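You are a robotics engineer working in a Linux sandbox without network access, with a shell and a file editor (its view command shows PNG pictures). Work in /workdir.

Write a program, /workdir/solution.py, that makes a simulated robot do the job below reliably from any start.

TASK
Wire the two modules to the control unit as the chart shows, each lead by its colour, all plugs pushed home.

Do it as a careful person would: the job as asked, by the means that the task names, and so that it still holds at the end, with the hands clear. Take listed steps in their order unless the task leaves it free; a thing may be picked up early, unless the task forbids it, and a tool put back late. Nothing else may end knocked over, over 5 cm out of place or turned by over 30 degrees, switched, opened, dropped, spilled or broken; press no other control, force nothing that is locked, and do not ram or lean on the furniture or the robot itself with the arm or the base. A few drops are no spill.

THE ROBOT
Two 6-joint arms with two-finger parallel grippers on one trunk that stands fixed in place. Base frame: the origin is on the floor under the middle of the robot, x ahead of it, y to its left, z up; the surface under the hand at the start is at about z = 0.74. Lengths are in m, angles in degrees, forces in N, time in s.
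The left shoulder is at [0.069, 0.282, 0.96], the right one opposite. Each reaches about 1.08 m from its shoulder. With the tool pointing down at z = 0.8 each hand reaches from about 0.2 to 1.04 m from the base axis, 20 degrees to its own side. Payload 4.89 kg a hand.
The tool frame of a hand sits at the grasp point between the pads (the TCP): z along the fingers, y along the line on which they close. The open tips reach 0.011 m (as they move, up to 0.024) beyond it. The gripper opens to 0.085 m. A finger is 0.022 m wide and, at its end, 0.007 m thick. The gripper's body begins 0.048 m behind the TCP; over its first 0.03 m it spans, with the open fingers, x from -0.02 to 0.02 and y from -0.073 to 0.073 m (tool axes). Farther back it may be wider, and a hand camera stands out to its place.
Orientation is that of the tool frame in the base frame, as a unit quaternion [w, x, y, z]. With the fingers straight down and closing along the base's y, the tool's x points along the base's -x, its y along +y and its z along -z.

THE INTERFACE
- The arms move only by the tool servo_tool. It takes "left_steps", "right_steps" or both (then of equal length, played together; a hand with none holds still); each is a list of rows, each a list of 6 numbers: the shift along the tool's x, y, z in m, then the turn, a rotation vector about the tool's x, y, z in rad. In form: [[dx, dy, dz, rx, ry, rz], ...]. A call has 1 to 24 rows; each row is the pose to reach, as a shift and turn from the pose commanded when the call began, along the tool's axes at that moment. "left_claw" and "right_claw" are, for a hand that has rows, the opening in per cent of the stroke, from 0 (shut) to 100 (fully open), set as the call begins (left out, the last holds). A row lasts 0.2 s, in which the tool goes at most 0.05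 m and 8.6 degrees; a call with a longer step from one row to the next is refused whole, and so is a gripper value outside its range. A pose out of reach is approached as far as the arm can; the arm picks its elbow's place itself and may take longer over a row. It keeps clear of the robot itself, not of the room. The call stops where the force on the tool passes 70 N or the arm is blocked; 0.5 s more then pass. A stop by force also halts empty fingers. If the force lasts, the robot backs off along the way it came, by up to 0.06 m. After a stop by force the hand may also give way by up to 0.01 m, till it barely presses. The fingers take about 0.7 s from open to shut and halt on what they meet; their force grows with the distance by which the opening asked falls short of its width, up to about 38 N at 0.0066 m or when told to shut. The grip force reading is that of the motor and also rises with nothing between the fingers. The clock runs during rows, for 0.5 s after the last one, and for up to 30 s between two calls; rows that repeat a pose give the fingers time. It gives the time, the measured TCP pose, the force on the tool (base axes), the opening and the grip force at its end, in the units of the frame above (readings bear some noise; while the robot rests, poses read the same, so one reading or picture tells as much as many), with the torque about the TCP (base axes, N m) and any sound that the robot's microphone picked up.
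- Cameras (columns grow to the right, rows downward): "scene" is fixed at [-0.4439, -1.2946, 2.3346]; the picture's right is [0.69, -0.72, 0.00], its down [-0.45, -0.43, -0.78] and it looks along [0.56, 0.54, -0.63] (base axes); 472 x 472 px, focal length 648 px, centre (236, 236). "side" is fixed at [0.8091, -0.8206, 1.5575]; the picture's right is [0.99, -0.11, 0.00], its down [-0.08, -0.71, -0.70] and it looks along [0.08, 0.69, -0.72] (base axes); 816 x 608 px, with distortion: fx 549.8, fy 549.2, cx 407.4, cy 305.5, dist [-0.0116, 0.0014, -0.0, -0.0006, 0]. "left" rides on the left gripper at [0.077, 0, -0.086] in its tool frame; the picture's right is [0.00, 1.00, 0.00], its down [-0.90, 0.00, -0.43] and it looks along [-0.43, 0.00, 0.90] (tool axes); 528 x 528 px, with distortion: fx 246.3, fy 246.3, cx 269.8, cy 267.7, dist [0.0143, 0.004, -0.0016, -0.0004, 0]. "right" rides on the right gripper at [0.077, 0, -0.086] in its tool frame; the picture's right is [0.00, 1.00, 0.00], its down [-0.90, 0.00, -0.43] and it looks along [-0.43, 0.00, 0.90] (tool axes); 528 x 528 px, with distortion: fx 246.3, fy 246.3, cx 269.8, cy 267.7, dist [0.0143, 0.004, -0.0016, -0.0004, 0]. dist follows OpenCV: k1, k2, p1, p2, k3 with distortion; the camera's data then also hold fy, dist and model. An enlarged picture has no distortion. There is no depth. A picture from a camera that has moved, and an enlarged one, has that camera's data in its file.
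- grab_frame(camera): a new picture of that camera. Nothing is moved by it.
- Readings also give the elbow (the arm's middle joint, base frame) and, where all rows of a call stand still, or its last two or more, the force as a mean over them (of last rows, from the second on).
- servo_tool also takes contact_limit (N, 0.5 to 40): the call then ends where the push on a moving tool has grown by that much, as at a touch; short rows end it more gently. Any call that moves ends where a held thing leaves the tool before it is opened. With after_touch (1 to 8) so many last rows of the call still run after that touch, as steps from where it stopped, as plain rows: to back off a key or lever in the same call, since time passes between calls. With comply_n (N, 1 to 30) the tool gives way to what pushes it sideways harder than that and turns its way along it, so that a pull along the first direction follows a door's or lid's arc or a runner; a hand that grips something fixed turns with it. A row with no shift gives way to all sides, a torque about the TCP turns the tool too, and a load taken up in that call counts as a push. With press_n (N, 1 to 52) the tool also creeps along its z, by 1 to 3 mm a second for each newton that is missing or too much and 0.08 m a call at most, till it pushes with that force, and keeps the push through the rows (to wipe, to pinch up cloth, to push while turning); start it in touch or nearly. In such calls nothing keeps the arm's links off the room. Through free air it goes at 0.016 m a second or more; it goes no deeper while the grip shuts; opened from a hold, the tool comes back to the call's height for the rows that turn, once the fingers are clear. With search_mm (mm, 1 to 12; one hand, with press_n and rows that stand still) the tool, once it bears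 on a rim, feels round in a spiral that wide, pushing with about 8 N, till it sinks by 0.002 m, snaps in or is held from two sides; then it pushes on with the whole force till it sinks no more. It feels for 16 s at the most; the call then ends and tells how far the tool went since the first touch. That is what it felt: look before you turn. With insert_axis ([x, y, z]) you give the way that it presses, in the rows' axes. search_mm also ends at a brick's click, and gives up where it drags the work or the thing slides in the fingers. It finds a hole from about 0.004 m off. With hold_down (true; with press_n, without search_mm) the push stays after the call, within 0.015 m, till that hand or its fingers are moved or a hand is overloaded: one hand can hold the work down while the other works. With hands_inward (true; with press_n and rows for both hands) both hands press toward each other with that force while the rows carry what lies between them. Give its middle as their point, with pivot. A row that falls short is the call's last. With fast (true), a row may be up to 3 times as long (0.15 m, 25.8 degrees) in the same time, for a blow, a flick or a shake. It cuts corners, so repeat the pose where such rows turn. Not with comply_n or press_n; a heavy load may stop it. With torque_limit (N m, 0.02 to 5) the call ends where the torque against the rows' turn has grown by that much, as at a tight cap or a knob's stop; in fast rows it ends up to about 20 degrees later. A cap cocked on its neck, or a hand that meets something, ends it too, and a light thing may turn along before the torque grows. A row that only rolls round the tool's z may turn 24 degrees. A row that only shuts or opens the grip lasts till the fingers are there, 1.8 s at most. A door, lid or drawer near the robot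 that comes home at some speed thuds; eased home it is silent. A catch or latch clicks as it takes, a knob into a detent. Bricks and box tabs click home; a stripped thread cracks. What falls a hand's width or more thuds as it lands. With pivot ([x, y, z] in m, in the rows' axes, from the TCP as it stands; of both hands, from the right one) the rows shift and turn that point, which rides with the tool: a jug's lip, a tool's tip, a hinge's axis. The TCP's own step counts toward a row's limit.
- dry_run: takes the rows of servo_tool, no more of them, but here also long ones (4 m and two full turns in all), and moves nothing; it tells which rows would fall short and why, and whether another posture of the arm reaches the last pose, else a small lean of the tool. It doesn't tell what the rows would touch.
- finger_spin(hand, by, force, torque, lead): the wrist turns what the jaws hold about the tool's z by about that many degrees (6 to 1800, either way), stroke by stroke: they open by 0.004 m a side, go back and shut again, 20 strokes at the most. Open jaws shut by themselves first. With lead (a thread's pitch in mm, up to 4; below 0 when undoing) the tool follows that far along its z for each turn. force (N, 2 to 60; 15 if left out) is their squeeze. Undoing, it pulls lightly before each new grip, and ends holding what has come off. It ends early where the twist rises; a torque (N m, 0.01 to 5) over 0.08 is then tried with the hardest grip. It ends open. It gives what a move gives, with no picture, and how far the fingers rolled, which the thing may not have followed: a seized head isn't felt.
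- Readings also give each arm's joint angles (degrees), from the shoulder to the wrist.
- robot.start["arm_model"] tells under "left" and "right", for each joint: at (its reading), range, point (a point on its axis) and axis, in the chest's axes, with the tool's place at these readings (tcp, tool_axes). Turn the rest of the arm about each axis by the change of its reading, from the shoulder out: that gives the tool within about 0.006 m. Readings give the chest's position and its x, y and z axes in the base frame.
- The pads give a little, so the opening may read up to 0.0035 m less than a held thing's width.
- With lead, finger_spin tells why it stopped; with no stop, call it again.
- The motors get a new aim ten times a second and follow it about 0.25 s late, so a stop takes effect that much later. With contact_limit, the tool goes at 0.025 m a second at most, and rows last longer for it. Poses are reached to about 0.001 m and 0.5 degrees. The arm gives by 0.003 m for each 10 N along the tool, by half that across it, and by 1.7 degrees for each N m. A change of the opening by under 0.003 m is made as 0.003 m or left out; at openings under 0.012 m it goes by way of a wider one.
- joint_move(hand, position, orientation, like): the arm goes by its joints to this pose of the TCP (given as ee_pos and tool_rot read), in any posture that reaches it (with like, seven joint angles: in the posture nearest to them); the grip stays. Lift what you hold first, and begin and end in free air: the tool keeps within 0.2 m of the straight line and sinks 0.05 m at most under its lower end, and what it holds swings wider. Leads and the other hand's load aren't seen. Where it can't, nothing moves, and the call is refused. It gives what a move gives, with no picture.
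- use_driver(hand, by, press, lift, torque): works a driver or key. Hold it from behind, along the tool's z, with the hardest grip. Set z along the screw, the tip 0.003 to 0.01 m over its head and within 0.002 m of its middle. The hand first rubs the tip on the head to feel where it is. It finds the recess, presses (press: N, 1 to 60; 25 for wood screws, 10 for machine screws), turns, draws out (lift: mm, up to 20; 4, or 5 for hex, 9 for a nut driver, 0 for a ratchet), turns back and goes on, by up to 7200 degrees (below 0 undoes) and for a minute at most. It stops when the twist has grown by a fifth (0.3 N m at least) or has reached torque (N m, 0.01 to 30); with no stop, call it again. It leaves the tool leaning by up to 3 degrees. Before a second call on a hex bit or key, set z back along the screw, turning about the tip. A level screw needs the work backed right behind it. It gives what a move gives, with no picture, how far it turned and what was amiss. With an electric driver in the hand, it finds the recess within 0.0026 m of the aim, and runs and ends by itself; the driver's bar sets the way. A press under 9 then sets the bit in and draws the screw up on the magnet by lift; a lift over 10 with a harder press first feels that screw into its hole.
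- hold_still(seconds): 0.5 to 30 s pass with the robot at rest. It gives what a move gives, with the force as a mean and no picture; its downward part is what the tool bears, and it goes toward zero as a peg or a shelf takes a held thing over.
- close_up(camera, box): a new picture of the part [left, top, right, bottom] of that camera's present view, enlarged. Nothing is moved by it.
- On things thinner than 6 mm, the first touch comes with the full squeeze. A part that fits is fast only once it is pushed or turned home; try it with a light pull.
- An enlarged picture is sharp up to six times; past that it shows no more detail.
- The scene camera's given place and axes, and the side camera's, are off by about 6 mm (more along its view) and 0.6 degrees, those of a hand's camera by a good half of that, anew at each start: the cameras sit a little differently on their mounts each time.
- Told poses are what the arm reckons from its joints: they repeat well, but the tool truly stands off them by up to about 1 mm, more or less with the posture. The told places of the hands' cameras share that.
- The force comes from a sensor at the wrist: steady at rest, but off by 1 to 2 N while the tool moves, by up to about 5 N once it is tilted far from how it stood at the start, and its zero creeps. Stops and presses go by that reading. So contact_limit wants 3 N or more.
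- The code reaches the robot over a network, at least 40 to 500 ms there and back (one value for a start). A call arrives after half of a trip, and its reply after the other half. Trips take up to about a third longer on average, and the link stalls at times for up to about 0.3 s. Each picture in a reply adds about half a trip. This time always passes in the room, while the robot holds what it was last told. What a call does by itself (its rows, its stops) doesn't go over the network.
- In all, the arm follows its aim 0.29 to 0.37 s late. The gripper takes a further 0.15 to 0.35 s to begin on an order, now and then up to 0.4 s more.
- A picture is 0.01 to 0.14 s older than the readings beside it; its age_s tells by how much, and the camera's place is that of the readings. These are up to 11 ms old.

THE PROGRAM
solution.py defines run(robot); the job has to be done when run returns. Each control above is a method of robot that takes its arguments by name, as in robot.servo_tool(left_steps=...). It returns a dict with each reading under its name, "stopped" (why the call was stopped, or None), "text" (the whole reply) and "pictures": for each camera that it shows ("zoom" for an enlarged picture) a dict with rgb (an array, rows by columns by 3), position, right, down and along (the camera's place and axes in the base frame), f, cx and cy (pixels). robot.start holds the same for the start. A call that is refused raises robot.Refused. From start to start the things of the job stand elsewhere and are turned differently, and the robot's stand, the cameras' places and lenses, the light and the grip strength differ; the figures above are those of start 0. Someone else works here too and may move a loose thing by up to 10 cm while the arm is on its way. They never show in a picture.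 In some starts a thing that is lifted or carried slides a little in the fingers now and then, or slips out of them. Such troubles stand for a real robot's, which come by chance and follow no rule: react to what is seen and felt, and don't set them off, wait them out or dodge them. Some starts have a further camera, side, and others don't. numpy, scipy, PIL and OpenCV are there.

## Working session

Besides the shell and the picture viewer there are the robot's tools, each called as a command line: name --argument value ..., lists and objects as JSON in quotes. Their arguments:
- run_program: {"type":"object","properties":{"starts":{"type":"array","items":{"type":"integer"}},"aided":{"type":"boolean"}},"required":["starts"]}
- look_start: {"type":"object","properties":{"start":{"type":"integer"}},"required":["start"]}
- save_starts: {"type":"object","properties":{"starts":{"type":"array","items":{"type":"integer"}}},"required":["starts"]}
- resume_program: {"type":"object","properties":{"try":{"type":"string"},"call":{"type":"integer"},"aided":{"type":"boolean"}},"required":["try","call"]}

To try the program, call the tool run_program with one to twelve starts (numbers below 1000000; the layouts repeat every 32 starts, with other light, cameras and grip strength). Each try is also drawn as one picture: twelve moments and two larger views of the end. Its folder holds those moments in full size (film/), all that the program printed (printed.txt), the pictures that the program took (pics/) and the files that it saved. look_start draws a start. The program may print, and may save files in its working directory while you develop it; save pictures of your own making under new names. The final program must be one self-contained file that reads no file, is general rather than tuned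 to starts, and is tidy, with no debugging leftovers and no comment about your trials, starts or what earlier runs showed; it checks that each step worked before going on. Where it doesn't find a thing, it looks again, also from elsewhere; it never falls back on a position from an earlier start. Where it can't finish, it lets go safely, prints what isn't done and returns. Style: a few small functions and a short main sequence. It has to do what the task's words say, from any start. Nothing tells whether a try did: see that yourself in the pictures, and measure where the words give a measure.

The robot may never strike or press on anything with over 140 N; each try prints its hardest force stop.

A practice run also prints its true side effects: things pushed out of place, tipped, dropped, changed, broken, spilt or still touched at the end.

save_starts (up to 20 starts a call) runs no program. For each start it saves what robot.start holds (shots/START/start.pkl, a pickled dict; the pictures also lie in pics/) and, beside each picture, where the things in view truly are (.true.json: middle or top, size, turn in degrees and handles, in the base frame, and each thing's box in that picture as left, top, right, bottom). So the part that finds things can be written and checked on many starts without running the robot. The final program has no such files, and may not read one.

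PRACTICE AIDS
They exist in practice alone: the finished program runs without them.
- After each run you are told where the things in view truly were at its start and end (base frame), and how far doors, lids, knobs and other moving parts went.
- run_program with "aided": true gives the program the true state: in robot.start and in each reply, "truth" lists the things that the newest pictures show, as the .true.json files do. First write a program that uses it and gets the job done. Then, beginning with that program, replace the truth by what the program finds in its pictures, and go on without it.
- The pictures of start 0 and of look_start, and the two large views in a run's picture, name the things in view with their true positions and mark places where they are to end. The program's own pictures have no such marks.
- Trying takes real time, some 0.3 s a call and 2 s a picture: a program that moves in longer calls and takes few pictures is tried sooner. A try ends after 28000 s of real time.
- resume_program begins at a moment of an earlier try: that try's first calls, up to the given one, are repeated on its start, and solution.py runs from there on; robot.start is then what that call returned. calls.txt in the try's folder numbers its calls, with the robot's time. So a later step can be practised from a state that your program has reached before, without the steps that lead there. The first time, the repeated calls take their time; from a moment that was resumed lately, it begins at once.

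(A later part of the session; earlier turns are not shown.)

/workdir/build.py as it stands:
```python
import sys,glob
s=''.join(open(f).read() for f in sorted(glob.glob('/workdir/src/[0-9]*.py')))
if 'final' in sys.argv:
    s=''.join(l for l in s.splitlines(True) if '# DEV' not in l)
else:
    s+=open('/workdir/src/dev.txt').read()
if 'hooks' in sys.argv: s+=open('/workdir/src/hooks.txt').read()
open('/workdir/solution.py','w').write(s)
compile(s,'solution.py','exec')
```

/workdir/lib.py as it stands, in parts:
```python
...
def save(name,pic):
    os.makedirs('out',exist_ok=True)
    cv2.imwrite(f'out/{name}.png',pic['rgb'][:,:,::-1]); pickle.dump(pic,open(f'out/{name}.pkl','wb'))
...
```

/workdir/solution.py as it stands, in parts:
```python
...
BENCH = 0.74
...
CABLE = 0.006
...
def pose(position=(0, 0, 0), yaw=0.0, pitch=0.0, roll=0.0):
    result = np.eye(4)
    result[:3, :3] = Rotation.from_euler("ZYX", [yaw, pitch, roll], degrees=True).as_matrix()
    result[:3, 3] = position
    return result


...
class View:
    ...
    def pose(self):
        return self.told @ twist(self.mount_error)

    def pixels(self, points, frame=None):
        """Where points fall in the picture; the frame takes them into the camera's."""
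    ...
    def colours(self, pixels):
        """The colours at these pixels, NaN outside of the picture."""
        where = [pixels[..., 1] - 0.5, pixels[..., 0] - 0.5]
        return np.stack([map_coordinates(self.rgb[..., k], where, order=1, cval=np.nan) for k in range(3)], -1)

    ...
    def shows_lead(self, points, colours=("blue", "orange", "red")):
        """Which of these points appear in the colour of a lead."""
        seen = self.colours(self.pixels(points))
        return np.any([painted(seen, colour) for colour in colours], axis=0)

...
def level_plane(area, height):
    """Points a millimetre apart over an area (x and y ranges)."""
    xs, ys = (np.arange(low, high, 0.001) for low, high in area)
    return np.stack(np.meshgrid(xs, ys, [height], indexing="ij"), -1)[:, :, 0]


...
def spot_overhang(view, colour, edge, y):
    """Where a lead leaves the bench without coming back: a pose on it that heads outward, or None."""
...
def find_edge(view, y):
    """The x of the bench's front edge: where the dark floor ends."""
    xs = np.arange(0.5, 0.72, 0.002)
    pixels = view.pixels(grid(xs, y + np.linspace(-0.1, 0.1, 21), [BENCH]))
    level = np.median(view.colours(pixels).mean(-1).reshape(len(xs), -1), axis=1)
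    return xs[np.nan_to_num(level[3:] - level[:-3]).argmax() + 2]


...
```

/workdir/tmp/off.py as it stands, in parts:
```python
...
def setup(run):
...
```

```bash
cd /workdir; cat src/2_vision.py
```

```text
# ---------------------------------------------------------------- pictures

class View:
    """A picture of a hand camera. The mount error is how that camera sits off its told place."""

    def __init__(self, picture, mount_error, gripper=()):
        self.rgb = picture["rgb"].astype(np.float32)
        self.lens = picture
        self.mount_error = mount_error
        self.gripper = list(gripper)  # the corners of its parts
        self.told = pose(picture["position"])
        self.told[:3, :3] = np.column_stack([picture["right"], picture["down"], picture["along"]])

    @property
    def pose(self):
        return self.told @ twist(self.mount_error)

    def pixels(self, points, frame=None):
        """Where points fall in the picture; the frame takes them into the camera's."""
        seen = apply(inverse(self.pose) if frame is None else frame, points)
        x, y = np.moveaxis(seen[..., :2] / np.maximum(seen[..., 2:], 0.01), -1, 0)
        k1, k2, p1, p2, k3 = self.lens.get("dist", np.zeros(5))
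        r2 = np.minimum(x * x + y * y, 3)
        stretch = 1 + r2 * (k1 + r2 * (k2 + r2 * k3))
        u = x * stretch + 2 * p1 * x * y + p2 * (r2 + 2 * x * x)
        v = y * stretch + 2 * p2 * x * y + p1 * (r2 + 2 * y * y)
        return np.stack([self.lens["f"] * u + self.lens["cx"],
                         self.lens.get("fy", self.lens["f"]) * v + self.lens["cy"]], -1)

    def colours(self, pixels):
        """The colours at these pixels, NaN outside of the picture."""
        where = [pixels[..., 1] - 0.5, pixels[..., 0] - 0.5]
        return np.stack([map_coordinates(self.rgb[..., k], where, order=1, cval=np.nan) for k in range(3)], -1)

    def clear_of(self, things):
        """Which pixels show neither the gripper nor these things, each given by its corners."""
        clear = np.ones(self.rgb.shape[:2], np.uint8)
        for corners in self.gripper + things:
            cv2.fillConvexPoly(clear, cv2.convexHull(np.clip(self.pixels(corners), -9000, 9000).astype(np.int32)), 0)
        return clear

    def shows_lead(self, points, colours=("blue", "orange", "red")):
        """Which of these points appear in the colour of a lead."""
        seen = self.colours(self.pixels(points))
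        return np.any([painted(seen, colour) for colour in colours], axis=0)

    def point_at(self, pixel, height):
        """Where the line of sight through a pixel meets a level plane."""
        camera = self.pose
        ray = camera[:3, :3] @ [pixel[0] - self.lens["cx"], pixel[1] - self.lens["cy"], self.lens["f"]]
        return camera[:3, 3] + ray * (height - camera[2, 3]) / ray[2]


def strength(rgb, colour):
    """A channel in which that colour stands out from grey."""
    r, g, b = np.moveaxis(rgb, -1, 0)
    return {"blue": b - r, "red": r - g, "orange": r - b, "black": -(r + g + b) / 3}[colour]


def painted(rgb, colour, grey=150):
    """Which pixels have that colour; black is judged against the brightness of grey."""
    r, g, b = np.moveaxis(rgb, -1, 0)
    return {"blue": (b - r > 0.4 * b + 8) & (b > g),
            "red": (r - g > 0.45 * r + 8) & (g - b < 0.13 * r + 4),
            "orange": (r - b > 0.45 * r + 8) & (g - b > 0.17 * r + 4) & (g < 0.83 * r),
            "black": rgb.max(-1) < 0.48 * grey}[colour]


# ---------------------------------------------------------------- fitting outlines to pictures

def find_edges(view, frame, outline, reach):
    """Looks across an outline for the edges of its paint.

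    An outline holds points, their tangents, their outward directions and their colours.
    Returns the points whose edge was seen, the edges' pixels, their normals and the metres per pixel.
    """
    points, tangents, outwards, colours = outline
    pixels = view.pixels(points, frame)
    along = view.pixels(points + 1e-4 * tangents, frame) - pixels
    normals = unit(along[:, ::-1] * [1, -1] + 1e-9)
    normals *= np.sign(((view.pixels(points + 1e-4 * outwards, frame) - pixels) * normals).sum(1))[:, None]
    scale = max(apply(frame, points)[:, 2].mean(), 0.05) / view.lens["f"]
    steps = np.arange(-reach / scale - 4, reach / scale + 4, 0.5)
    profiles = view.colours(pixels[:, None] + steps[:, None] * normals[:, None])
    found, offsets = np.zeros(len(points), bool), np.zeros(len(points))
    for colour in set(colours):
        rows = np.flatnonzero(colours == colour)
        level = strength(profiles[rows], colour)
        inside, outside = profiles[rows, :-10], profiles[rows, 10:]
        drop = np.nan_to_num(level[:, :-10] - level[:, 10:])
        drop *= painted(inside, colour, 1.4 * outside.mean(-1))
        best = (drop * (1 - 0.4 * np.abs(steps[5:-5] / steps[0]))).argmax(1)
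        window = best[:, None] + np.arange(11)
        slopes = np.clip(-np.diff(np.nan_to_num(np.take_along_axis(level, window, 1))), 1e-3, None) ** 2
        offsets[rows] = (slopes * (steps[window[:, :-1]] + 0.25)).sum(1) / slopes.sum(1)
        found[rows] = drop[np.arange(len(rows)), best] > (18 if colour == "black" else 30)
    return points[found], (pixels + offsets[:, None] * normals)[found], normals[found], scale


def fit(sights, spread, reaches, starts=None):
    """Adjusts values, about zero within their spread, till the outlines lie on their edges.

    A sight is a view, a function from the values to the thing's pose in that camera's frame
    and a function from that pose to the thing's outline. Starts are poses at which the edges are sought first.
    Returns the values and, for each sight, the share of the outline that matches.
    """
    def misses(values):
        return [((view.pixels(points, frame(values)) - pixels) * normals).sum(1) * scale
                for (view, frame, _), (points, pixels, normals, scale) in zip(sights, edges)]

    def residuals(scaled):
        off = np.concatenate(misses(scaled * spread)) / (reach / 6)
        return np.r_[off if starts else np.sign(off) * np.sqrt(np.log1p(off ** 2)), scaled]

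    scaled = np.zeros(len(spread))
    for reach in reaches:
        frames = starts or [frame(scaled * spread) for _, frame, _ in sights]
        outlines = [outline(frame) for (_, _, outline), frame in zip(sights, frames)]
        edges = [find_edges(sight[0], frame, outline, reach) for sight, frame, outline in zip(sights, frames, outlines)]
        scaled, starts = least_squares(residuals, scaled, method="lm", max_nfev=6 * len(spread) + 6).x, None
    shares = [(np.abs(off) < max(0.0002, 0.7 * edge[3])).sum() / len(outline[0])
              for off, edge, outline in zip(misses(scaled * spread), edges, outlines)]
    return scaled * spread, shares


# ---------------------------------------------------------------- boxes

def label_outline(name):
    """The outline of the socket labels on a box's face and top."""
    rows = []
    for (y, colour), (middle, across, up) in product(LABELS[name].values(), (FRONT_LABEL, TOP_LABEL)):
        for out, along in ((across, up), (-across, up), (up, across), (-up, across)):
            rows += [(middle + [0, y, 0] + out + t * along, unit(along), unit(out), colour)
                     for t in np.linspace(-0.85, 0.85, 9)]
    return tuple(np.array(column) for column in zip(*rows))


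def box_guesses(view, name):
    """Poses of a box that would explain a red patch in the picture, the best first."""
    points, _, outwards, colours = label_outline(name)
    count, _, stats, middles = cv2.connectedComponentsWithStats(painted(view.rgb, "red").astype(np.uint8))
    guesses = []
    for patch in np.flatnonzero(stats[1:count, cv2.CC_STAT_AREA] > 120) + 1:
        for label, yaw, dy in product((FRONT_LABEL, TOP_LABEL), range(-30, 31, 5), (-0.004, 0, 0.004)):
            middle = view.point_at(middles[patch], BENCH + label[0, 2])
            box = pose(middle, yaw) @ pose(-label[0] - [0, LABELS[name]["+"][0] + dy, 0])
            inside, outside = (view.colours(view.pixels(apply(box, points + d * outwards))) for d in (-0.004, 0.004))
            score = sum((painted(inside, c) & ~painted(outside, c))[colours == c].sum() for c in set(colours))
            guesses.append((score, box))
    return [box for _, box in sorted(guesses, key=lambda guess: -guess[0])]


def fit_box(view, name, guess, reaches=(0.005, 0.003, 0.0015, 0.001)):
    """A box's pose as that view shows it, and how well it matches."""
    def moved(values):
        return guess @ twist(np.r_[values[:3], 0, 0, values[3]])

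    outline, to_camera = label_outline(name), inverse(view.pose)
    sight = (view, lambda values: to_camera @ moved(values), lambda _: outline)
    values, shares = fit([sight], np.array([0.01, 0.01, 0.001, 0.05]), reaches)
    return moved(values), shares[0]


def calibrate(boxes, sightings, mount_errors):
    """Refines the boxes' poses and the cameras' mount errors, in place; tells how well each sighting matches.

    A sighting is a view, a box's name and the pose that this view alone gives for it.
    """
    def box(values, name):
        x, y, yaw = values[12:].reshape(-1, 3)[list(boxes).index(name)]
        return placed(boxes[name], [*boxes[name][:2, 3], BENCH]) @ twist([x, y, 0, 0, 0, yaw])

    def sight(view, name):
        start = 0 if view.mount_error is mount_errors[0] else 6
        outline = label_outline(name)
        return view, lambda values: inverse(view.told @ twist(values[start:start + 6])) @ box(values, name), \
            lambda _: outline

    sights = [sight(view, name) for view, name, _ in sightings]
    spread = np.r_[([0.004] * 3 + [0.007] * 3) * 2, [0.01, 0.01, 0.05] * len(boxes)]
    starts = [inverse(view.pose) @ seen for view, _, seen in sightings]
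    values, shares = fit(sights, spread, (0.003, 0.003, 0.0015, 0.0015), starts)
    boxes.update({name: box(values, name) for name in boxes})
    mount_errors[0][:], mount_errors[1][:] = values[:6], values[6:12]
    return shares


# ---------------------------------------------------------------- plugs

# How far a plug may be off a guess, in its own frame: shifts, then roll, pitch and yaw.
LYING = (0.004, 0.004, 0.0007, 0.03, 0.03, 0.2)
ANYHOW = (0.004, 0.004, 0.004, 0.2, 0.2, 0.2)
HELD = (0.002, 0.001, 0.002, 0.008, 0.008, 0.008)
SLIPPED = (0.004, 0.001, 0.004, 0.008, 0.1, 0.008)
ROLLED = (0.002, 0.001, 0.002, 0.15, 0.008, 0.008)
SEATED = (0.004, 0.0005, 0.0005, 0.02, 0.02, 0.02)


def plug_outline(frame, colour, body=BODY, held=False):
    """The silhouette of a plug's body and boot; the frame is its pose in the camera's.

    The long sides of a held plug lie in the shade of the pads and are left out.
    """
    eye, core, axes, rows = inverse(frame)[:3, 3], body - ROUNDING, np.eye(3), []
    for axis, first, second in product(range(held, 3), (-1, 1), (-1, 1)):
        faces = np.array([first * axes[(axis + 1) % 3], second * axes[(axis + 2) % 3]])
        corner = faces.sum(0) * core
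        if np.prod(faces @ (eye - corner) + 1e-9) < 0:
            out = unit(np.cross(axes[axis], eye - corner))
            out *= np.sign(out @ faces.sum(0))
            near_end = corner[0] * eye[0] > core[0] ** 2
            hidden = 0 if not near_end else 0.6 if corner[0] < 0 else 0.9  # behind the boot or the nose
            rows += [(corner + t * core * axes[axis] + ROUNDING * out, axes[axis], out, colour)
                     for t in np.linspace(-0.95, 0.95, 12) if abs(t) > hidden]
    for side, t in product((-1, 1), (0.35, 0.55, 0.75)):
        x, radius = BOOT[0] + t * (BOOT[1] - BOOT[0])
        out = side * unit(np.cross(axes[0], eye))
        rows.append((x * axes[0] + radius * out, axes[0], out, colour))
    return tuple(np.array(column) for column in zip(*rows))


def fit_plug(view, colour, guess, spread, body=BODY, held=False):
    """A plug's pose as that view shows it, and how well it matches."""
    seen = inverse(view.pose) @ guess
    sight = (view, lambda values: seen @ twist(values), lambda frame: plug_outline(frame, colour, body, held))
    values, shares = fit([sight], np.array(spread), (0.004, 0.002, 0.001, 0.0006))
    return guess @ twist(values), shares[0]


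def best_of(fits):
    return max(fits, key=lambda result: result[1], default=(None, 0))


def plug_guess(view, mask, colour, middle):
    """The flat-lying plug near that point which explains a mask best."""
    def inked(points):
        u, v = np.moveaxis(np.clip(view.pixels(points), 0, len(mask) - 1).astype(int), -1, 0)
        return mask[v, u].mean(-1)

    shifts = grid(*[(-0.005, -0.0025, 0, 0.0025, 0.005)] * 2, [0])[:, None]
    tail, nose = grid(np.linspace(-0.034, -0.018, 6), [0], [0]), grid([0.023, 0.028], [-0.003, 0.003], [0])
    best = (-np.inf, None)
    for yaw in range(0, 360, 10):
        plug = pose(middle, yaw)
        points, _, outwards, _ = plug_outline(inverse(view.pose) @ plug, colour)
        inside, outside, on_tail, on_nose = (inked(apply(plug, part) + shifts) for part in
                                             (points - 0.002 * outwards, points + 0.002 * outwards, tail, nose))
        scores = inside - outside + 0.4 * on_tail - 0.2 * on_nose
        if scores.max() > best[0]:
            best = scores.max(), placed(plug, middle + shifts[scores.argmax(), 0])
    return best


def level_plane(area, height):
    """Points a millimetre apart over an area (x and y ranges)."""
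    xs, ys = (np.arange(low, high, 0.001) for low, high in area)
    return np.stack(np.meshgrid(xs, ys, [height], indexing="ij"), -1)[:, :, 0]


def spot_plugs(view, colour, area, hidden):
    """The plugs of a colour that lie in an area (x and y ranges), each with how well it matches.

    Hidden lists the corners of things that are to be left out.
    """
    plane = level_plane(area, BENCH + BODY[2])
    if min(plane.shape[:2]) < 20:
        return []
    clear, pixels = view.clear_of(hidden), (view.pixels(plane) - 0.5).astype(np.float32)
    on_bench = cv2.remap(clear, pixels, None, cv2.INTER_NEAREST) > 0
    if not on_bench.any():
        return []
    grey = np.median(cv2.remap(view.rgb, pixels, None, cv2.INTER_NEAREST)[on_bench])
    mask = (painted(view.rgb, colour, grey) * clear).astype(np.float32)
    own = (cv2.remap(mask, pixels, None, cv2.INTER_LINEAR) > 0.4).astype(np.uint8)
    others = view.shows_lead(plane, {"blue", "orange", "red"} - {colour}).astype(np.uint8)
    covered = cv2.morphologyEx(own, cv2.MORPH_CLOSE, np.ones((10, 10))) & cv2.dilate(others, np.ones((5, 5)))
    from_above = np.pad(own | covered, 1)
    thickness = cv2.GaussianBlur(cv2.distanceTransform(from_above, cv2.DIST_L2, 5)[1:-1, 1:-1], (0, 0), 2)
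    plugs = []
    for _ in range(12):
        row, column = np.unravel_index(thickness.argmax(), thickness.shape)
        if thickness[row, column] < 5:
            break
        cv2.circle(thickness, (int(column), int(row)), 17 + int(thickness[row, column]) // 2, 0, -1)
        score, guess = plug_guess(view, mask, colour, plane[row, column])
        if score > 0.55:
            plug, share = fit_plug(view, colour, guess, LYING)
            if share > 0.4 and all(apart(plug, other) > 0.014 for other, _ in plugs):
                plugs.append((plug, share))
    return plugs


def spot_cables(view, points, hidden):
    """For each colour, which of these points show it. Hidden lists the corners of things to be left out."""
    pixels = view.pixels(points)
    seen, (u, v) = view.colours(pixels), np.clip(pixels, 0, len(view.rgb) - 1).astype(int).T
    clear = view.clear_of(hidden)[v, u] > 0
    grey = 0.75 * np.nanmedian(seen[clear]) if clear.any() else 0
    return {colour: painted(seen, colour, grey) & clear for colour in NOSE}


def trace_cable(plug, own, cables):
    """Places (x, y) a centimetre apart along a lead, from its plug on.

    Own and cables are the places that show its colour and any colour: it may run under other leads.
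    """
    own, cables = KDTree(own), KDTree(cables)
    path, course = list(apply(plug, grid((0, -0.01, -0.02), [0], [0]))[:, :2]), heading(plug) + 180
    gap, nearest = own.query(path[-1])
    if 0.005 < gap < 0.025:  # a plug that hangs above the bench appears shifted
        path = list(np.add(path, own.data[nearest] - path[-1]))
    turns = np.arange(-28, 29, 4)
    while len(path) < 30:
        rays = path[-1] + directions(course + turns)[:, None] * np.linspace(0.003, 0.024, 12)[:, None]
        on_own, on_any = (np.exp(-(tree.query(rays)[0] / 0.002) ** 2).mean(1) for tree in (own, cables))
        scores = on_own + 0.5 * on_any - 0.003 * np.abs(turns)
        if scores.max() < 0.3:
            break
        course += turns[scores.argmax()]
        path.append(path[-1] + 0.01 * directions(course))


def spot_overhang(view, colour, edge, y):
    """Where a lead leaves the bench without coming back: a pose on it that heads outward, or None."""
    plane = level_plane(((edge - 0.15, edge + 0.05), (y - 0.25, y + 0.25)), BENCH + CABLE / 2)
    mask = cv2.morphologyEx(view.shows_lead(plane, [colour]).astype(np.uint8), cv2.MORPH_CLOSE, np.ones((5, 5)))
    count, parts = cv2.connectedComponents(mask[:175])
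    for part in range(1, count):
        own = parts == part
        crossings = cv2.connectedComponents(own[-1:].astype(np.uint8))[0] - 1
        if crossings == 1 and own[:145].any() and not own[:, [0, -1]].any():
            point = plane[174][own[-1]].mean(0)
            near = plane[(mask > 0) & (np.linalg.norm(plane - point, axis=-1) < 0.02)] - point
            along = np.linalg.svd(near, full_matrices=False)[2][0]
            return pose(point, bearings(along * -np.sign(along[0])))
    return None
```

```bash
cd /workdir; cat src/1_base.py; cat src/3_robot.py
```

```text
"""Wires two battery modules to their control unit as the chart on the bench shows.

The hand cameras find the boxes by their socket labels and the plugs by their colour.
The long leads are first laid out of the way, then the leads are plugged in, one by one.
"""
from itertools import product

import cv2
import numpy as np
from scipy.ndimage import map_coordinates
from scipy.optimize import least_squares, linear_sum_assignment
from scipy.spatial import KDTree
from scipy.spatial.transform import Rotation

LEFT, RIGHT = 1, -1

# The chart: each lead's colour and the sockets of its left and right end.
CHART = [("red", ("A", "+"), ("unit", "+")),
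         ("black", ("unit", "-"), ("B", "-")),
         ("orange", ("A", "-"), ("B", "+")),
         ("blue", ("A", "OUT"), ("B", "IN")),
         ("blue", ("A", "IN"), ("unit", "LINK"))]
SHORT_LEADS = {"red": LEFT, "black": RIGHT}  # and the side of the boxes on which they are sought first

# A box's frame: the origin on the bench under the middle of its face, x into the box, y to the left.
BENCH = 0.74
MODULE = {"IN": (0.0683, "blue"), "OUT": (0.02277, "blue"), "+": (-0.02277, "red"), "-": (-0.0683, "black")}
UNIT = {"+": (0.0506, "red"), "LINK": (0.0, "blue"), "-": (-0.0506, "black")}
LABELS = {"A": MODULE, "unit": UNIT, "B": MODULE}
BOX_SIZE = {"A": (0.2, 0.203, 0.093), "unit": (0.2, 0.172, 0.093), "B": (0.2, 0.203, 0.093)}
SOCKET_HEIGHT = 0.0422
FRONT_LABEL = np.array([[0, 0, 0.057], [0, 0.01722, 0], [0, 0, 0.02783]])  # middle and half sides
TOP_LABEL = np.array([[0.0212, 0, 0.093], [0, 0.01722, 0], [0.0152, 0, 0]])

# A plug's frame: the origin in the middle of its body, x along its nose.
BODY = np.array([0.015, 0.0085, 0.008])  # half sizes
ON_ITS_SIDE = BODY[[0, 2, 1]]
NARROW, WIDE = 0.0163, 0.0174  # a narrower grip holds a plug on its side, a wider one holds it askew
ROUNDING = 0.0022
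BOOT = np.array([[-0.015, 0.005], [-0.025, 0.0031]])  # place and radius of its two ends
NOSE = {"blue": 0.013, "red": 0.010, "orange": 0.010, "black": 0.010}
CABLE = 0.006
LENGTH = {"blue": 0.572, "orange": 0.572, "red": 0.35, "black": 0.35}  # from plug to plug

# The gripper.
FINGER_TIP, FINGER_HALF_WIDTH, STROKE = 0.0237, 0.011, 0.0853
PINCH = 0.022  # the opening round a cable
ROOM = 0.0125  # what a finger's middle keeps from the axis of a plug beside it
GUARD = 10  # the force at which a hand that carries a lead stops
TRAVEL_HEIGHT = BENCH + 0.165


class Retry(Exception):
    """A step didn't work and may be tried again."""


class Caught(Retry):
    """A hand met resistance on its way and has gone back."""


# ---------------------------------------------------------------- poses (4 x 4 matrices)

def pose(position=(0, 0, 0), yaw=0.0, pitch=0.0, roll=0.0):
    result = np.eye(4)
    result[:3, :3] = Rotation.from_euler("ZYX", [yaw, pitch, roll], degrees=True).as_matrix()
    result[:3, 3] = position
    return result


def twist(vector):
    """The pose of a shift and a rotation vector."""
    result = pose(vector[:3])
    result[:3, :3] = Rotation.from_rotvec(vector[3:]).as_matrix()
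    return result


def untwist(frame):
    return np.r_[frame[:3, 3], Rotation.from_matrix(frame[:3, :3]).as_rotvec()]


def inverse(frame):
    return np.linalg.inv(frame)


def apply(frame, points):
    return np.asarray(points) @ frame[:3, :3].T + frame[:3, 3]


def placed(frame, position):
    result = frame.copy()
    result[:3, 3] = position
    return result


def tool_down(position=(0, 0, 0), yaw=0.0, tilt=0.0):
    """A tool that points down and leans its fingers by tilt toward yaw, with its camera behind."""
    return pose(position, yaw, 180 - tilt)


def raised(frame, height):
    return pose((0, 0, height)) @ frame


def heading(frame):
    return bearings(frame[:2, 0])


def apart(a, b):
    """The level distance between two poses."""
    return np.linalg.norm(a[:2, 3] - b[:2, 3])


def unit(vectors):
    return vectors / np.linalg.norm(vectors, axis=-1, keepdims=True)


def directions(degrees):
    return np.stack([np.cos(np.radians(degrees)), np.sin(np.radians(degrees))], -1)


def bearings(vectors):
    return np.degrees(np.arctan2(vectors[..., 1], vectors[..., 0]))


def grid(*axes):
    return np.array(list(product(*axes)), float)


# ---------------------------------------------------------------- hands

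class Hand:
    """An arm with its gripper and camera."""

    def __init__(self, robot, side):
        self.robot, self.side = robot, side
        self.name = "left" if side == LEFT else "right"
        self.shoulder = np.add(robot.start["chest position"], robot.start["arm_model"][self.name]["point"][0])
        self.mount_error = np.zeros(6)
        self.plug = None  # the held plug's pose in the tool frame
        self.other = None
        self.read(robot.start)
        self.camera = View(robot.start["pictures"][self.name], self.mount_error)
        self.mount = inverse(self.pose) @ self.camera.told

    def read(self, reply):
        w, x, y, z = reply[self.name + "_tool_rot"]
        self.pose = twist(np.r_[reply[self.name + "_ee_pos"], Rotation.from_quat([x, y, z, w]).as_rotvec()])
        self.force = np.array(reply[self.name + "_contact_force"])
        self.width = reply[self.name + "_grip_width"]
        self.snapped = "snap" in reply["text"]
        self.moment = np.array(reply[self.name + "_moment"])  # DEV

    def play(self, rows, opening=None, **options):
        """One call of rows; tells why it was stopped, if it was."""
        options = {key: value for key, value in options.items() if value is not None}
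        options[self.name + "_steps"] = [[float(value) for value in row] for row in rows]
        if opening is not None:
            options[self.name + "_claw"] = min(100.0, 100 * opening / STROKE)
        try:
            reply = self.robot.servo_tool(**options)
        except self.robot.Refused as refusal:
            raise Retry(f"a move was refused: {refusal}") from None
        self.read(reply)
        self.other.read(reply)
        if reply["stopped"]: note("   STOP", self.name, reply["stopped"][:60], self.force)  # DEV
        return reply["stopped"]

    def follow(self, path, opening=None, **options):
        """Plays a path of tool poses; tells why it was stopped, if it was."""
        for first in range(0, len(path), 24):
            here = inverse(self.pose)
            stopped = self.play([untwist(here @ frame) for frame in path[first:first + 24]], opening, **options)
            if stopped:
                return stopped
        return None

    def move(self, *goals, opening=None, step=0.045, **options):
        """Goes through these tool poses in free air, and back again if something holds the hand."""
        path = [self.pose]
        for goal in goals:
            path += poses_between(path[-1], goal, step)
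        stopped = self.follow(path[1:], opening, **options)
        if "force" in (stopped or "") or np.linalg.norm(self.force) > 15:
            reached = int(np.argmin([np.linalg.norm(frame - self.pose) for frame in path]))
            note("   CAUGHT", self.name, self.force, reached, len(path))  # DEV
            self.follow(path[reached::-1])
            raise Caught(f"the {self.name} hand was caught on its way")
        if stopped or np.linalg.norm(self.pose[:3, 3] - path[-1][:3, 3]) > 0.008:
            raise Retry(stopped or f"the {self.name} arm fell short of its goal")

    def feel_to(self, goal):
        """Goes slowly to a pose nearby, and no further than to a touch."""
        if self.follow(poses_between(self.pose, goal, 0.01), contact_limit=4):
            self.shift([0, 0, 0.001])

    def shift(self, offset, **options):
        """Shifts the commanded pose by an offset in base axes; tells why it was stopped, if it was."""
        count = int(np.linalg.norm(offset) / 0.02) + 1
        local = self.pose[:3, :3].T @ offset
        return self.play([np.r_[local * min(1, (k + 1) / count), 0, 0, 0] for k in range(count + 1)], **options)

    def travel(self, goal, opening=None):
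        """Goes to a pose over the top of everything on the bench, unless it is close by."""
        way = untwist(inverse(self.pose) @ goal)
        if apart(self.pose, goal) < 0.04 and np.linalg.norm(way[3:]) < 0.4:
            if np.abs(way).max() > 0.003:
                self.move(goal, opening=opening)
            return
        up = [placed(frame, [*frame[:2, 3], max(frame[2, 3], TRAVEL_HEIGHT)]) for frame in (self.pose, goal)]
        if self.pose[2, 3] < TRAVEL_HEIGHT - 0.03 and opening is not None and opening > self.width + 0.02:
            self.move(up[0])
        self.move(*up, goal, opening=opening)

    def go(self, goal, opening=None):
        """Travels to a pose after the other hand has made room."""
        self.make_room(goal)
        self.travel(goal, opening)

    def make_room(self, goal):
        if self.other.plug is None and self.side * (goal[1, 3] - self.other.pose[1, 3]) < 0.45:
            self.other.park()

    def grip(self, opening):
        self.play([np.zeros(6)] * 3, opening)

    def park(self):
        self.travel(tool_down((0.55, 0.5 * self.side, BENCH + 0.27)))

    def look(self, point=None, radius=0.0):
        """A picture: the whole one, or enlarged to a radius round a point."""
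        if point is None:
            picture = self.robot.grab_frame(camera=self.name)["pictures"][self.name]
        else:
            to_camera = inverse(self.pose @ self.mount @ twist(self.mount_error))
            size = len(self.camera.rgb)
            half = np.clip(self.camera.lens["f"] * radius / max(apply(to_camera, point)[2], 0.05), size / 12, size / 2)
            middle = np.clip(self.camera.pixels(point, to_camera), half, size - half)
            box = [float(value) for value in (*(middle - half), *(middle + half))]
            picture = self.robot.close_up(camera=self.name, box=box)["pictures"]["zoom"]
        return View(picture, self.mount_error, [apply(self.pose, part) for part in gripper_parts(self.width)])

    def aimed_at(self, point, distance, yaw, tilt):
        """The tool pose that has a point at that distance, a little above the middle of the picture."""
        tool = tool_down(yaw=yaw, tilt=tilt)
        return placed(tool, point - apply(tool @ self.mount, [0, -0.15 * distance, distance]))

    def reaches(self, tool):
        """Whether the arm takes that pose with a bent elbow and with room at the wrist."""
        wrist = apply(tool, [0, 0, -0.242]) - self.shoulder
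        offset = 0.134  # of the wrist from the plane of the arm
        pan = np.arctan2(wrist[1], wrist[0]) + self.side * np.arcsin(offset / max(np.hypot(*wrist[:2]), offset))
        forearm_end = wrist - 0.1 * unit(np.cross(tool[:3, 2], [-np.sin(pan), np.cos(pan), 0]))
        return forearm_end @ forearm_end < 0.803 ** 2 + offset ** 2 and abs(tool_yaw(tool) - np.degrees(pan)) < 160


def tool_yaw(tool):
    return np.degrees(np.arctan2(-tool[0, 1], tool[1, 1]))


def poses_between(start, goal, step):
    """Tool poses from start to goal; the wrist turns the way that keeps clear of its end stops."""
    yaws = tool_yaw(start), tool_yaw(goal)
    first, last = (pose(yaw=-yaw) @ placed(frame, 0) for yaw, frame in zip(yaws, (start, goal)))
    lean, shift = untwist(inverse(first) @ last), goal[:3, 3] - start[:3, 3]
    turn = abs(yaws[1] - yaws[0]) + np.degrees(np.linalg.norm(lean))
    count = int(np.ceil(max(np.linalg.norm(shift) / step, turn / 7.5, 1e-6)))
    return [pose(start[:3, 3] + t * shift, yaws[0] + t * (yaws[1] - yaws[0])) @ first @ twist(t * lean)
            for t in np.arange(1, count + 1) / count]


def gripper_points(opening):
    """Points on the outside of the gripper, in the tool frame; the first eight are the fingertips'."""
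    sections = [(FINGER_TIP, 0.011, opening / 2), (FINGER_TIP, 0.011, opening / 2 + 0.0075),
                (0.004, 0.011, opening / 2 + 0.011), (-0.012, 0.014, opening / 2 + 0.019),
                (-0.028, 0.018, opening / 2 + 0.036), (-0.055, 0.02, 0.068), (-0.075, 0.022, 0.07),
                (-0.085, 0.04, 0.045)]
    parts = [grid((-x, x), (-y, y), [z]) for z, x, y in sections]
    camera = grid((0.06, 0.11), (-0.022, 0.022), (-0.075, -0.12))
    socket_block = grid([-0.065], (-0.025, 0.025), (-0.08, -0.14))
    return np.concatenate(parts + [camera, socket_block])


def gripper_parts(opening):
    """The corners of the gripper's pads, links and body, as they hide things from its camera."""
    inner, tip = opening / 2 - 0.001, FINGER_TIP - 0.012 * (opening / STROKE) ** 3
    pad = np.r_[grid((-0.012, 0.011), (inner, inner + 0.01), [tip]),
                grid((-0.012, 0.012), (inner, inner + 0.016), [tip - 0.04])]
    links = np.r_[grid((-0.02, 0.012), (inner - 0.003, inner + 0.025), [tip - 0.035]),
                  grid((-0.03, 0.018), (0.015, 0.075), [-0.055])]
    body = grid((-0.03, 0.01), (-0.06, 0.06), (-0.048, -0.07))
    return [pad, links, pad * [1, -1, 1], links * [1, -1, 1], body]


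# ---------------------------------------------------------------- the bench

class End:
    """One end of a lead: where its plug was seen or is sought, and the socket that it goes to."""

    def __init__(self, colour, side, box, socket):
        self.colour, self.side, self.box, self.socket = colour, side, box, socket
        self.pose = self.other = self.hand = None
        self.seen = self.home = False
        self.layer = 0  # the higher, the later it was laid over other leads

    def __str__(self):
        return f"{self.colour} plug for {self.box} {self.socket}"

    @property
    def loose(self):
        return not self.home and self.hand is None

    @property
    def held(self):
        """The plug's pose in the fingers of its hand."""
        return self.hand.pose @ self.hand.plug

    def swap(self, twin):
        """Exchanges the plugs that are meant by two ends."""
        self.pose, self.layer, twin.pose, twin.layer = twin.pose, twin.layer, self.pose, self.layer

    def seat(self, box):
        """The plug's pose when it is home in a box with that pose."""
        return box @ pose((-BODY[0], LABELS[self.box][self.socket][0], SOCKET_HEIGHT))


class Bench:
    """The hands and what they have seen."""

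    def __init__(self, robot):
        self.hands = {side: Hand(robot, side) for side in (LEFT, RIGHT)}
        self.hands[LEFT].other, self.hands[RIGHT].other = self.hands[RIGHT], self.hands[LEFT]
        self.boxes, self.overviews, self.edge, self.leads = {}, {}, None, []
        self.moved = set()  # the boxes that may no longer stand where they were seen
        for colour, left, right in CHART:
            ends = End(colour, LEFT, *left), End(colour, RIGHT, *right)
            ends[0].other, ends[1].other = ends[1], ends[0]
            self.leads.append(ends)
        self.ends = [end for lead in self.leads for end in lead]

    @property
    def middle(self):
        return (self.boxes["A"][1, 3] + self.boxes["B"][1, 3]) / 2

    @property
    def wired(self):
        return [lead for lead in self.leads if all(end.home for end in lead)]

    def seat(self, end):
        return end.seat(self.boxes[end.box])

    def free_hands(self, near):
        """The empty hands, the one on the side of that pose first."""
        hands = [hand for hand in self.hands.values() if hand.plug is None]
        return sorted(hands, key=lambda hand: -hand.side * (near[1, 3] - self.middle))

    def lying(self, but=None):
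        """The loose plugs whose places are known."""
        return [end for end in self.ends if end.loose and end.seen and end is not but]

    def face(self, low, high):
        """The x of the foremost face between two values of y, or else of the nearest box."""
        gaps = {name: max(box[1, 3] - 0.1 - max(low, high), min(low, high) - box[1, 3] - 0.1, 0)
                for name, box in self.boxes.items()}
        return min(self.corners(name)[:, 0].min() for name in gaps if gaps[name] == min(gaps.values()))

    def corners(self, name, margin=0.0):
        depth, width, height = BOX_SIZE[name]
        return apply(self.boxes[name], grid((-margin, depth), (-width / 2 - margin, width / 2 + margin), (0, height)))

    def gap(self, points):
        """The least distance of these points from the boxes."""
        def from_box(name):
            depth, width, height = BOX_SIZE[name]
            from_middle = apply(inverse(self.boxes[name]), points) - [depth / 2, 0, 0]
            beyond = np.abs(from_middle) - [depth / 2, width / 2, height]
            return np.linalg.norm(np.maximum(beyond, 0), axis=1).min()

        return min(from_box(name) for name in self.boxes)

    def outside_bow(self, lead, places):
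        """How far these places (x, y) lie outside the bow that a lead makes between its sockets."""
        left, right = (self.seat(end)[:2, 3] for end in lead)
        middle, half = (left + right) / 2, (left - right) / 2
        depth = np.sqrt(max(2 * (LENGTH[lead[0].colour] / np.pi) ** 2 - half @ half, 1e-4))
        angles = np.linspace(0, np.pi, 60)[:, None]
        bow = middle + np.cos(angles) * half - np.sin(angles) * [depth, 0]
        inside = np.hypot(np.minimum(places[:, 0] - middle[0], 0) / depth, (places[:, 1] - middle[1]) / half[1]) < 1
        return np.linalg.norm(places[:, None] - bow, axis=-1).min(1) * np.where(inside, -1, 1)


def search_box(boxes, view, name):
    """A box's pose in a view, or None. It has to stand in a row with the known boxes, as the modules look alike."""
    def in_row(box):
        return all(0.17 < (known[1, 3] - box[1, 3]) / (row.index(name) - row.index(other)) < 0.43
                   for other, known in boxes.items() if other != name)

    row = list(LABELS)
    box, share = best_of(fit_box(view, name, guess) for guess in list(filter(in_row, box_guesses(view, name)))[:4])
    if share < 0.8: note("  search_box", name, None if box is None else show(box), round(share, 2))  # DEV
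    return box if share > 0.35 else None


def find_boxes(bench):
    """Finds the three boxes, then looks at them from several sides to calibrate the cameras."""
    boxes, sightings = bench.boxes, []
    boxes.clear()
    for side, module in ((LEFT, "A"), (RIGHT, "B")):
        hand = bench.hands[side]
        hand.mount_error[:] = 0
        for x, y in product((0.85, 0.75, 0.95), (0.12, 0.25, 0.0)):
            hand.go(hand.aimed_at((x, side * y, BENCH + 0.06), 0.33, 0, 25), STROKE)
            view = hand.look()
            if "unit" not in boxes and (box := search_box(boxes, view, "unit")) is not None:
                boxes["unit"] = box
            if "unit" in boxes and (box := search_box(boxes, view, module)) is not None:
                boxes[module] = box
                break
        else:
            raise Retry(f"module {module} or the control unit wasn't found")
        for name, yaw, tilt in ((module, 35, 30), (module, 0, 10), (module, -35, 30), ("unit", -15 * side, 30)):
            middle = apply(boxes[name], (0, 0, 0.065))
            hand.go(hand.aimed_at(middle, 0.26, heading(boxes[name]) + yaw, tilt))
            view = hand.look(middle, 0.12)
            if (box := search_box(boxes, view, name)) is not None:
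                boxes[name] = box
                sightings.append((view, name, box))
    shares = calibrate(boxes, sightings, [hand.mount_error for hand in bench.hands.values()])
    note("calibrated", np.round(shares, 2), {n: show(b) for n, b in bench.boxes.items()}, [np.round(h.mount_error * 1000, 1) for h in bench.hands.values()])  # DEV
    if sum(share > 0.15 for share in shares) < 7:
        raise Retry("the views of the boxes don't agree")
    for end in bench.ends:
        x, y = (0.03, 0.44 * SHORT_LEADS[end.colour]) if end.colour in SHORT_LEADS else (-0.12, 0.29 * end.side)
        end.pose = pose((bench.face(-1, 1) + x, bench.middle + y, BENCH))


def find_box_again(bench, name):
    """Looks for a box that may have moved, from further off."""
    old = bench.boxes[name]
    for hand, yaw in product(bench.free_hands(old)[:1], (0, 25, -25)):
        hand.go(hand.aimed_at(apply(old, (0, 0, 0.06)), 0.3, yaw, 25), STROKE)
        if (box := search_box(bench.boxes, hand.look(), name)) is not None:
            note("  found again", name, show(inverse(old) @ box))  # DEV
            bench.boxes[name] = placed(box, (*box[:2, 3], BENCH))
            return


def find_edge(view, y):
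    """The x of the bench's front edge: where the dark floor ends."""
    xs = np.arange(0.5, 0.72, 0.002)
    pixels = view.pixels(grid(xs, y + np.linspace(-0.1, 0.1, 21), [BENCH]))
    level = np.median(view.colours(pixels).mean(-1).reshape(len(xs), -1), axis=1)
    return xs[np.nan_to_num(level[3:] - level[:-3]).argmax() + 2]


def plugs_in(bench, view, colour, around, reach):
    """The loose plugs of a colour that a view shows within reach of a point."""
    hidden = [bench.corners(name, 0.002) for name in bench.boxes]
    hidden += [apply(bench.seat(end), grid((-0.022, 0.015), (-0.01, 0.01), (-0.009, 0.009)))
               for end in bench.ends if end.home and end.colour == colour]
    front = bench.edge + 0.002 if colour == "black" else bench.edge - 0.02
    area = ((max(front, around[0] - reach), min(bench.face(-1, 1) + 0.28, around[0] + reach)),
            (max(bench.middle - 0.7, around[1] - reach), min(bench.middle + 0.7, around[1] + reach)))
    return spot_plugs(view, colour, area, hidden)


def match(bench, found, reach, least_share):
    """Tells for the loose ends which of the found plugs, listed by colour, is theirs."""
    matches = {}
    for colour, plugs in found.items():
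        ends = [end for end in bench.ends if end.colour == colour and end.loose]
        plugs = [(plug, share) for plug, share in plugs if share > least_share]
        costs = np.reshape([np.sqrt(apart(end.pose, plug)) - 0.6 * share if apart(end.pose, plug) < reach else 9
                            for end in ends for plug, share in plugs], (len(ends), len(plugs)))
        matches.update({ends[row]: plugs[column][0] for row, column in zip(*linear_sum_assignment(costs))
                        if costs[row, column] < 9})
    return matches


def survey(bench, wanted):
    """Looks over the bench, from more and more places, till these ends are seen. Returns those that weren't."""
    spots = [(hand, pose((bench.face(-1, 1) - x, bench.middle + side * y, BENCH)))
             for side, hand in bench.hands.items() if hand.plug is None
             for x, y in ((0.08, 0.27), (-0.06, 0.48), (0.05, 0.03), (0.17, 0.48), (0.19, 0.15))]
    found = {end.colour: [] for end in bench.ends if end.loose}
    missing, matches, looked = [end for end in wanted if end.loose], {}, []
    while missing and spots:
        spots.sort(key=lambda spot: min(apart(spot[1], end.pose) for end in missing))
        hand, spot = spots.pop(0)
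        hand.go(hand.aimed_at(spot[:3, 3], 0.32, 0, 0), STROKE)
        view = hand.look()
        if hand not in looked:
            bench.overviews[hand.side] = view
        looked.append(hand)
        bench.edge = bench.edge or find_edge(view, spot[1, 3])
        for colour, plugs in found.items():
            plugs = sorted(plugs + plugs_in(bench, view, colour, spot[:3, 3], 0.32), key=lambda plug: -plug[1])
            found[colour] = [(plug, share) for k, (plug, share) in enumerate(plugs)
                             if all(apart(plug, better) > 0.02 for better, _ in plugs[:k])]
        matches = match(bench, found, 0.22 + 0.03 * len(looked), max(0.45, 0.65 - 0.05 * len(looked)))
        missing = [end for end in wanted if end.loose and end not in matches]
    if missing:
        matches = match(bench, found, 2, 0.45)
    for end, plug in matches.items():
        end.pose, end.seen = plug, True
    note("survey", len(looked), [str(e) for e in missing], {c: [(show(p), round(s, 2)) for p, s in f] for c, f in found.items() if f})  # DEV
    return [end for end in wanted if end.loose and end not in matches]
```

```bash
cd /workdir; python3 build.py; cat > tmp/t144.py <<'E'
import sys; sys.path.insert(0,'/workdir/tmp')
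from off import *
run='runs/029_start144'
b,view=setup(run)
print({n:np.round(v[:3,3],3) for n,v in b.boxes.items()}, b.middle)
ims=[]
for n in (405,407,409):
    v=view(n); ims.append(v.rgb.astype(np.uint8)); print(n,np.round(v.pose[:3,3],3))
Image.fromarray(np.hstack(ims)).save('tmp/m.png')
E
python3 tmp/t144.py; cp tmp/final_v8.py solution.py
```

```text
[1.   0.98 0.99 0.87 0.98 0.98 1.   0.84]
{'unit': array([0.87 , 0.001, 0.74 ]), 'A': array([0.853, 0.199, 0.74 ]), 'B': array([ 0.869, -0.217,  0.74 ])} -0.008895992449999501
405 [ 0.511 -0.102  1.083]
407 [ 0.511 -0.354  1.08 ]
409 [0.514 0.144 1.092]
```

View /workdir/tmp/m.png

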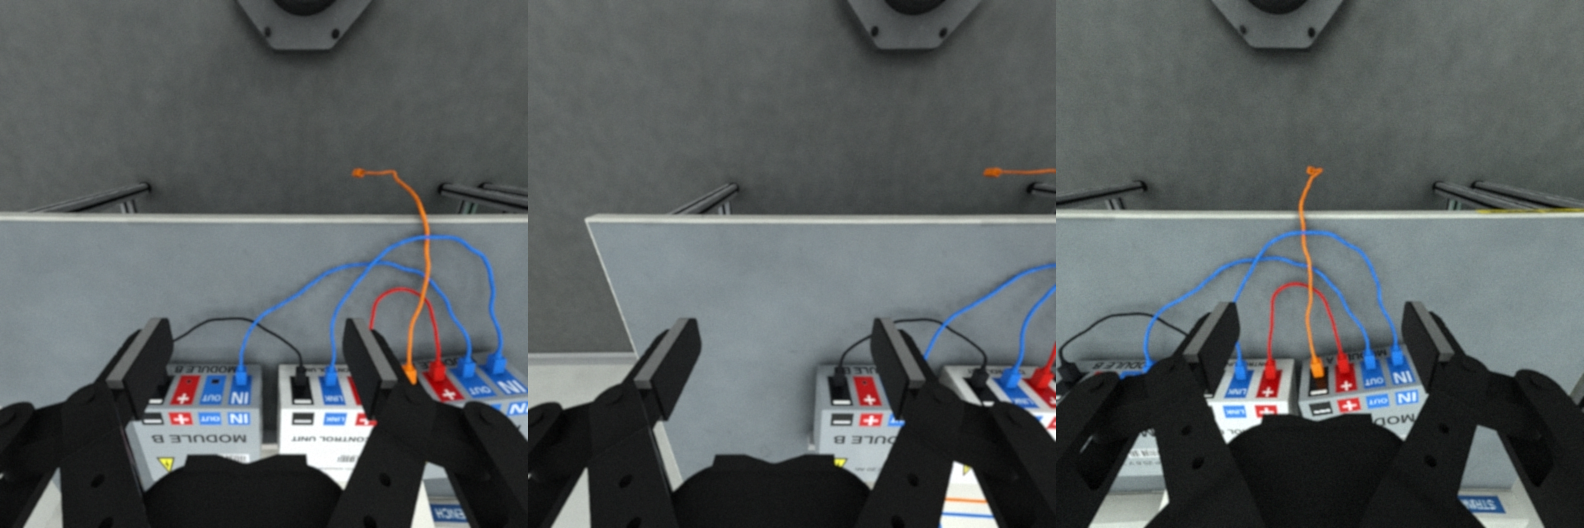

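```bash
cd /workdir; python3 build.py; cat > tmp/t144.py <<'E'
import sys; sys.path.insert(0,'/workdir/tmp')
from off import *
run='runs/029_start144'
b,view=setup(run)
ims=[]
for n,y in ((405,-0.109),(407,-0.359),(409,0.141)):
    v=view(n); e=find_edge(v,y); print(e)
    for edge in (e-0.004,e-0.002,e,e+0.002,e+0.004): print(n,edge,spot_overhang(v,'orange',edge,y))
    plane = level_plane(((e - 0.15, e + 0.05), (y - 0.25, y + 0.25)), BENCH + CABLE / 2)
    mask = cv2.morphologyEx(v.shows_lead(plane, ['orange']).astype(np.uint8), cv2.MORPH_CLOSE, np.ones((5, 5)))
    im=np.nan_to_num(v.colours(v.pixels(plane))).astype(np.uint8); m=np.repeat(mask[...,None]*255,3,-1); m[174,:,0]=255; m[145,:,1]=255
    ims.append(np.vstack([im,m]))
Image.fromarray(np.hstack(ims)).save('tmp/m.png')
E
python3 tmp/t144.py; cp tmp/final_v8.py solution.py
```

```text
0.5940000000000001
405 0.5900000000000001 [[-0.92304162  0.3847001   0.          0.614     ]
 [-0.3847001  -0.92304162 -0.          0.121     ]
 [-0.          0.          1.          0.743     ]
 [ 0.          0.          0.          1.        ]]
405 0.5920000000000001 [[-0.93707907  0.34911721  0.          0.616     ]
 [-0.34911721 -0.93707907 -0.          0.1215    ]
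 [-0.          0.          1.          0.743     ]
 [ 0.          0.          0.          1.        ]]
405 0.5940000000000001 [[-0.9470069   0.32121322  0.          0.618     ]
 [-0.32121322 -0.9470069  -0.          0.122     ]
 [-0.          0.          1.          0.743     ]
 [ 0.          0.          0.          1.        ]]
405 0.5960000000000001 None
405 0.5980000000000001 None
0.5940000000000001
407 0.5900000000000001 None
407 0.5920000000000001 None
407 0.5940000000000001 None
407 0.5960000000000001 None
407 0.5980000000000001 None
0.5960000000000001
409 0.5920000000000001 [[-0.99903238  0.04398064  0.          0.616     ]
 [-0.04398064 -0.99903238 -0.          0.1125    ]
 [-0.          0.          1.          0.743     ]
 [ 0.          0.          0.          1.        ]]
409 0.5940000000000001 [[-0.99970332  0.02435707  0.          0.618     ]
 [-0.02435707 -0.99970332 -0.          0.1125    ]
 [-0.          0.          1.          0.743     ]
 [ 0.          0.          0.          1.        ]]
409 0.5960000000000001 None
409 0.5980000000000001 None
409 0.6000000000000001 None
```

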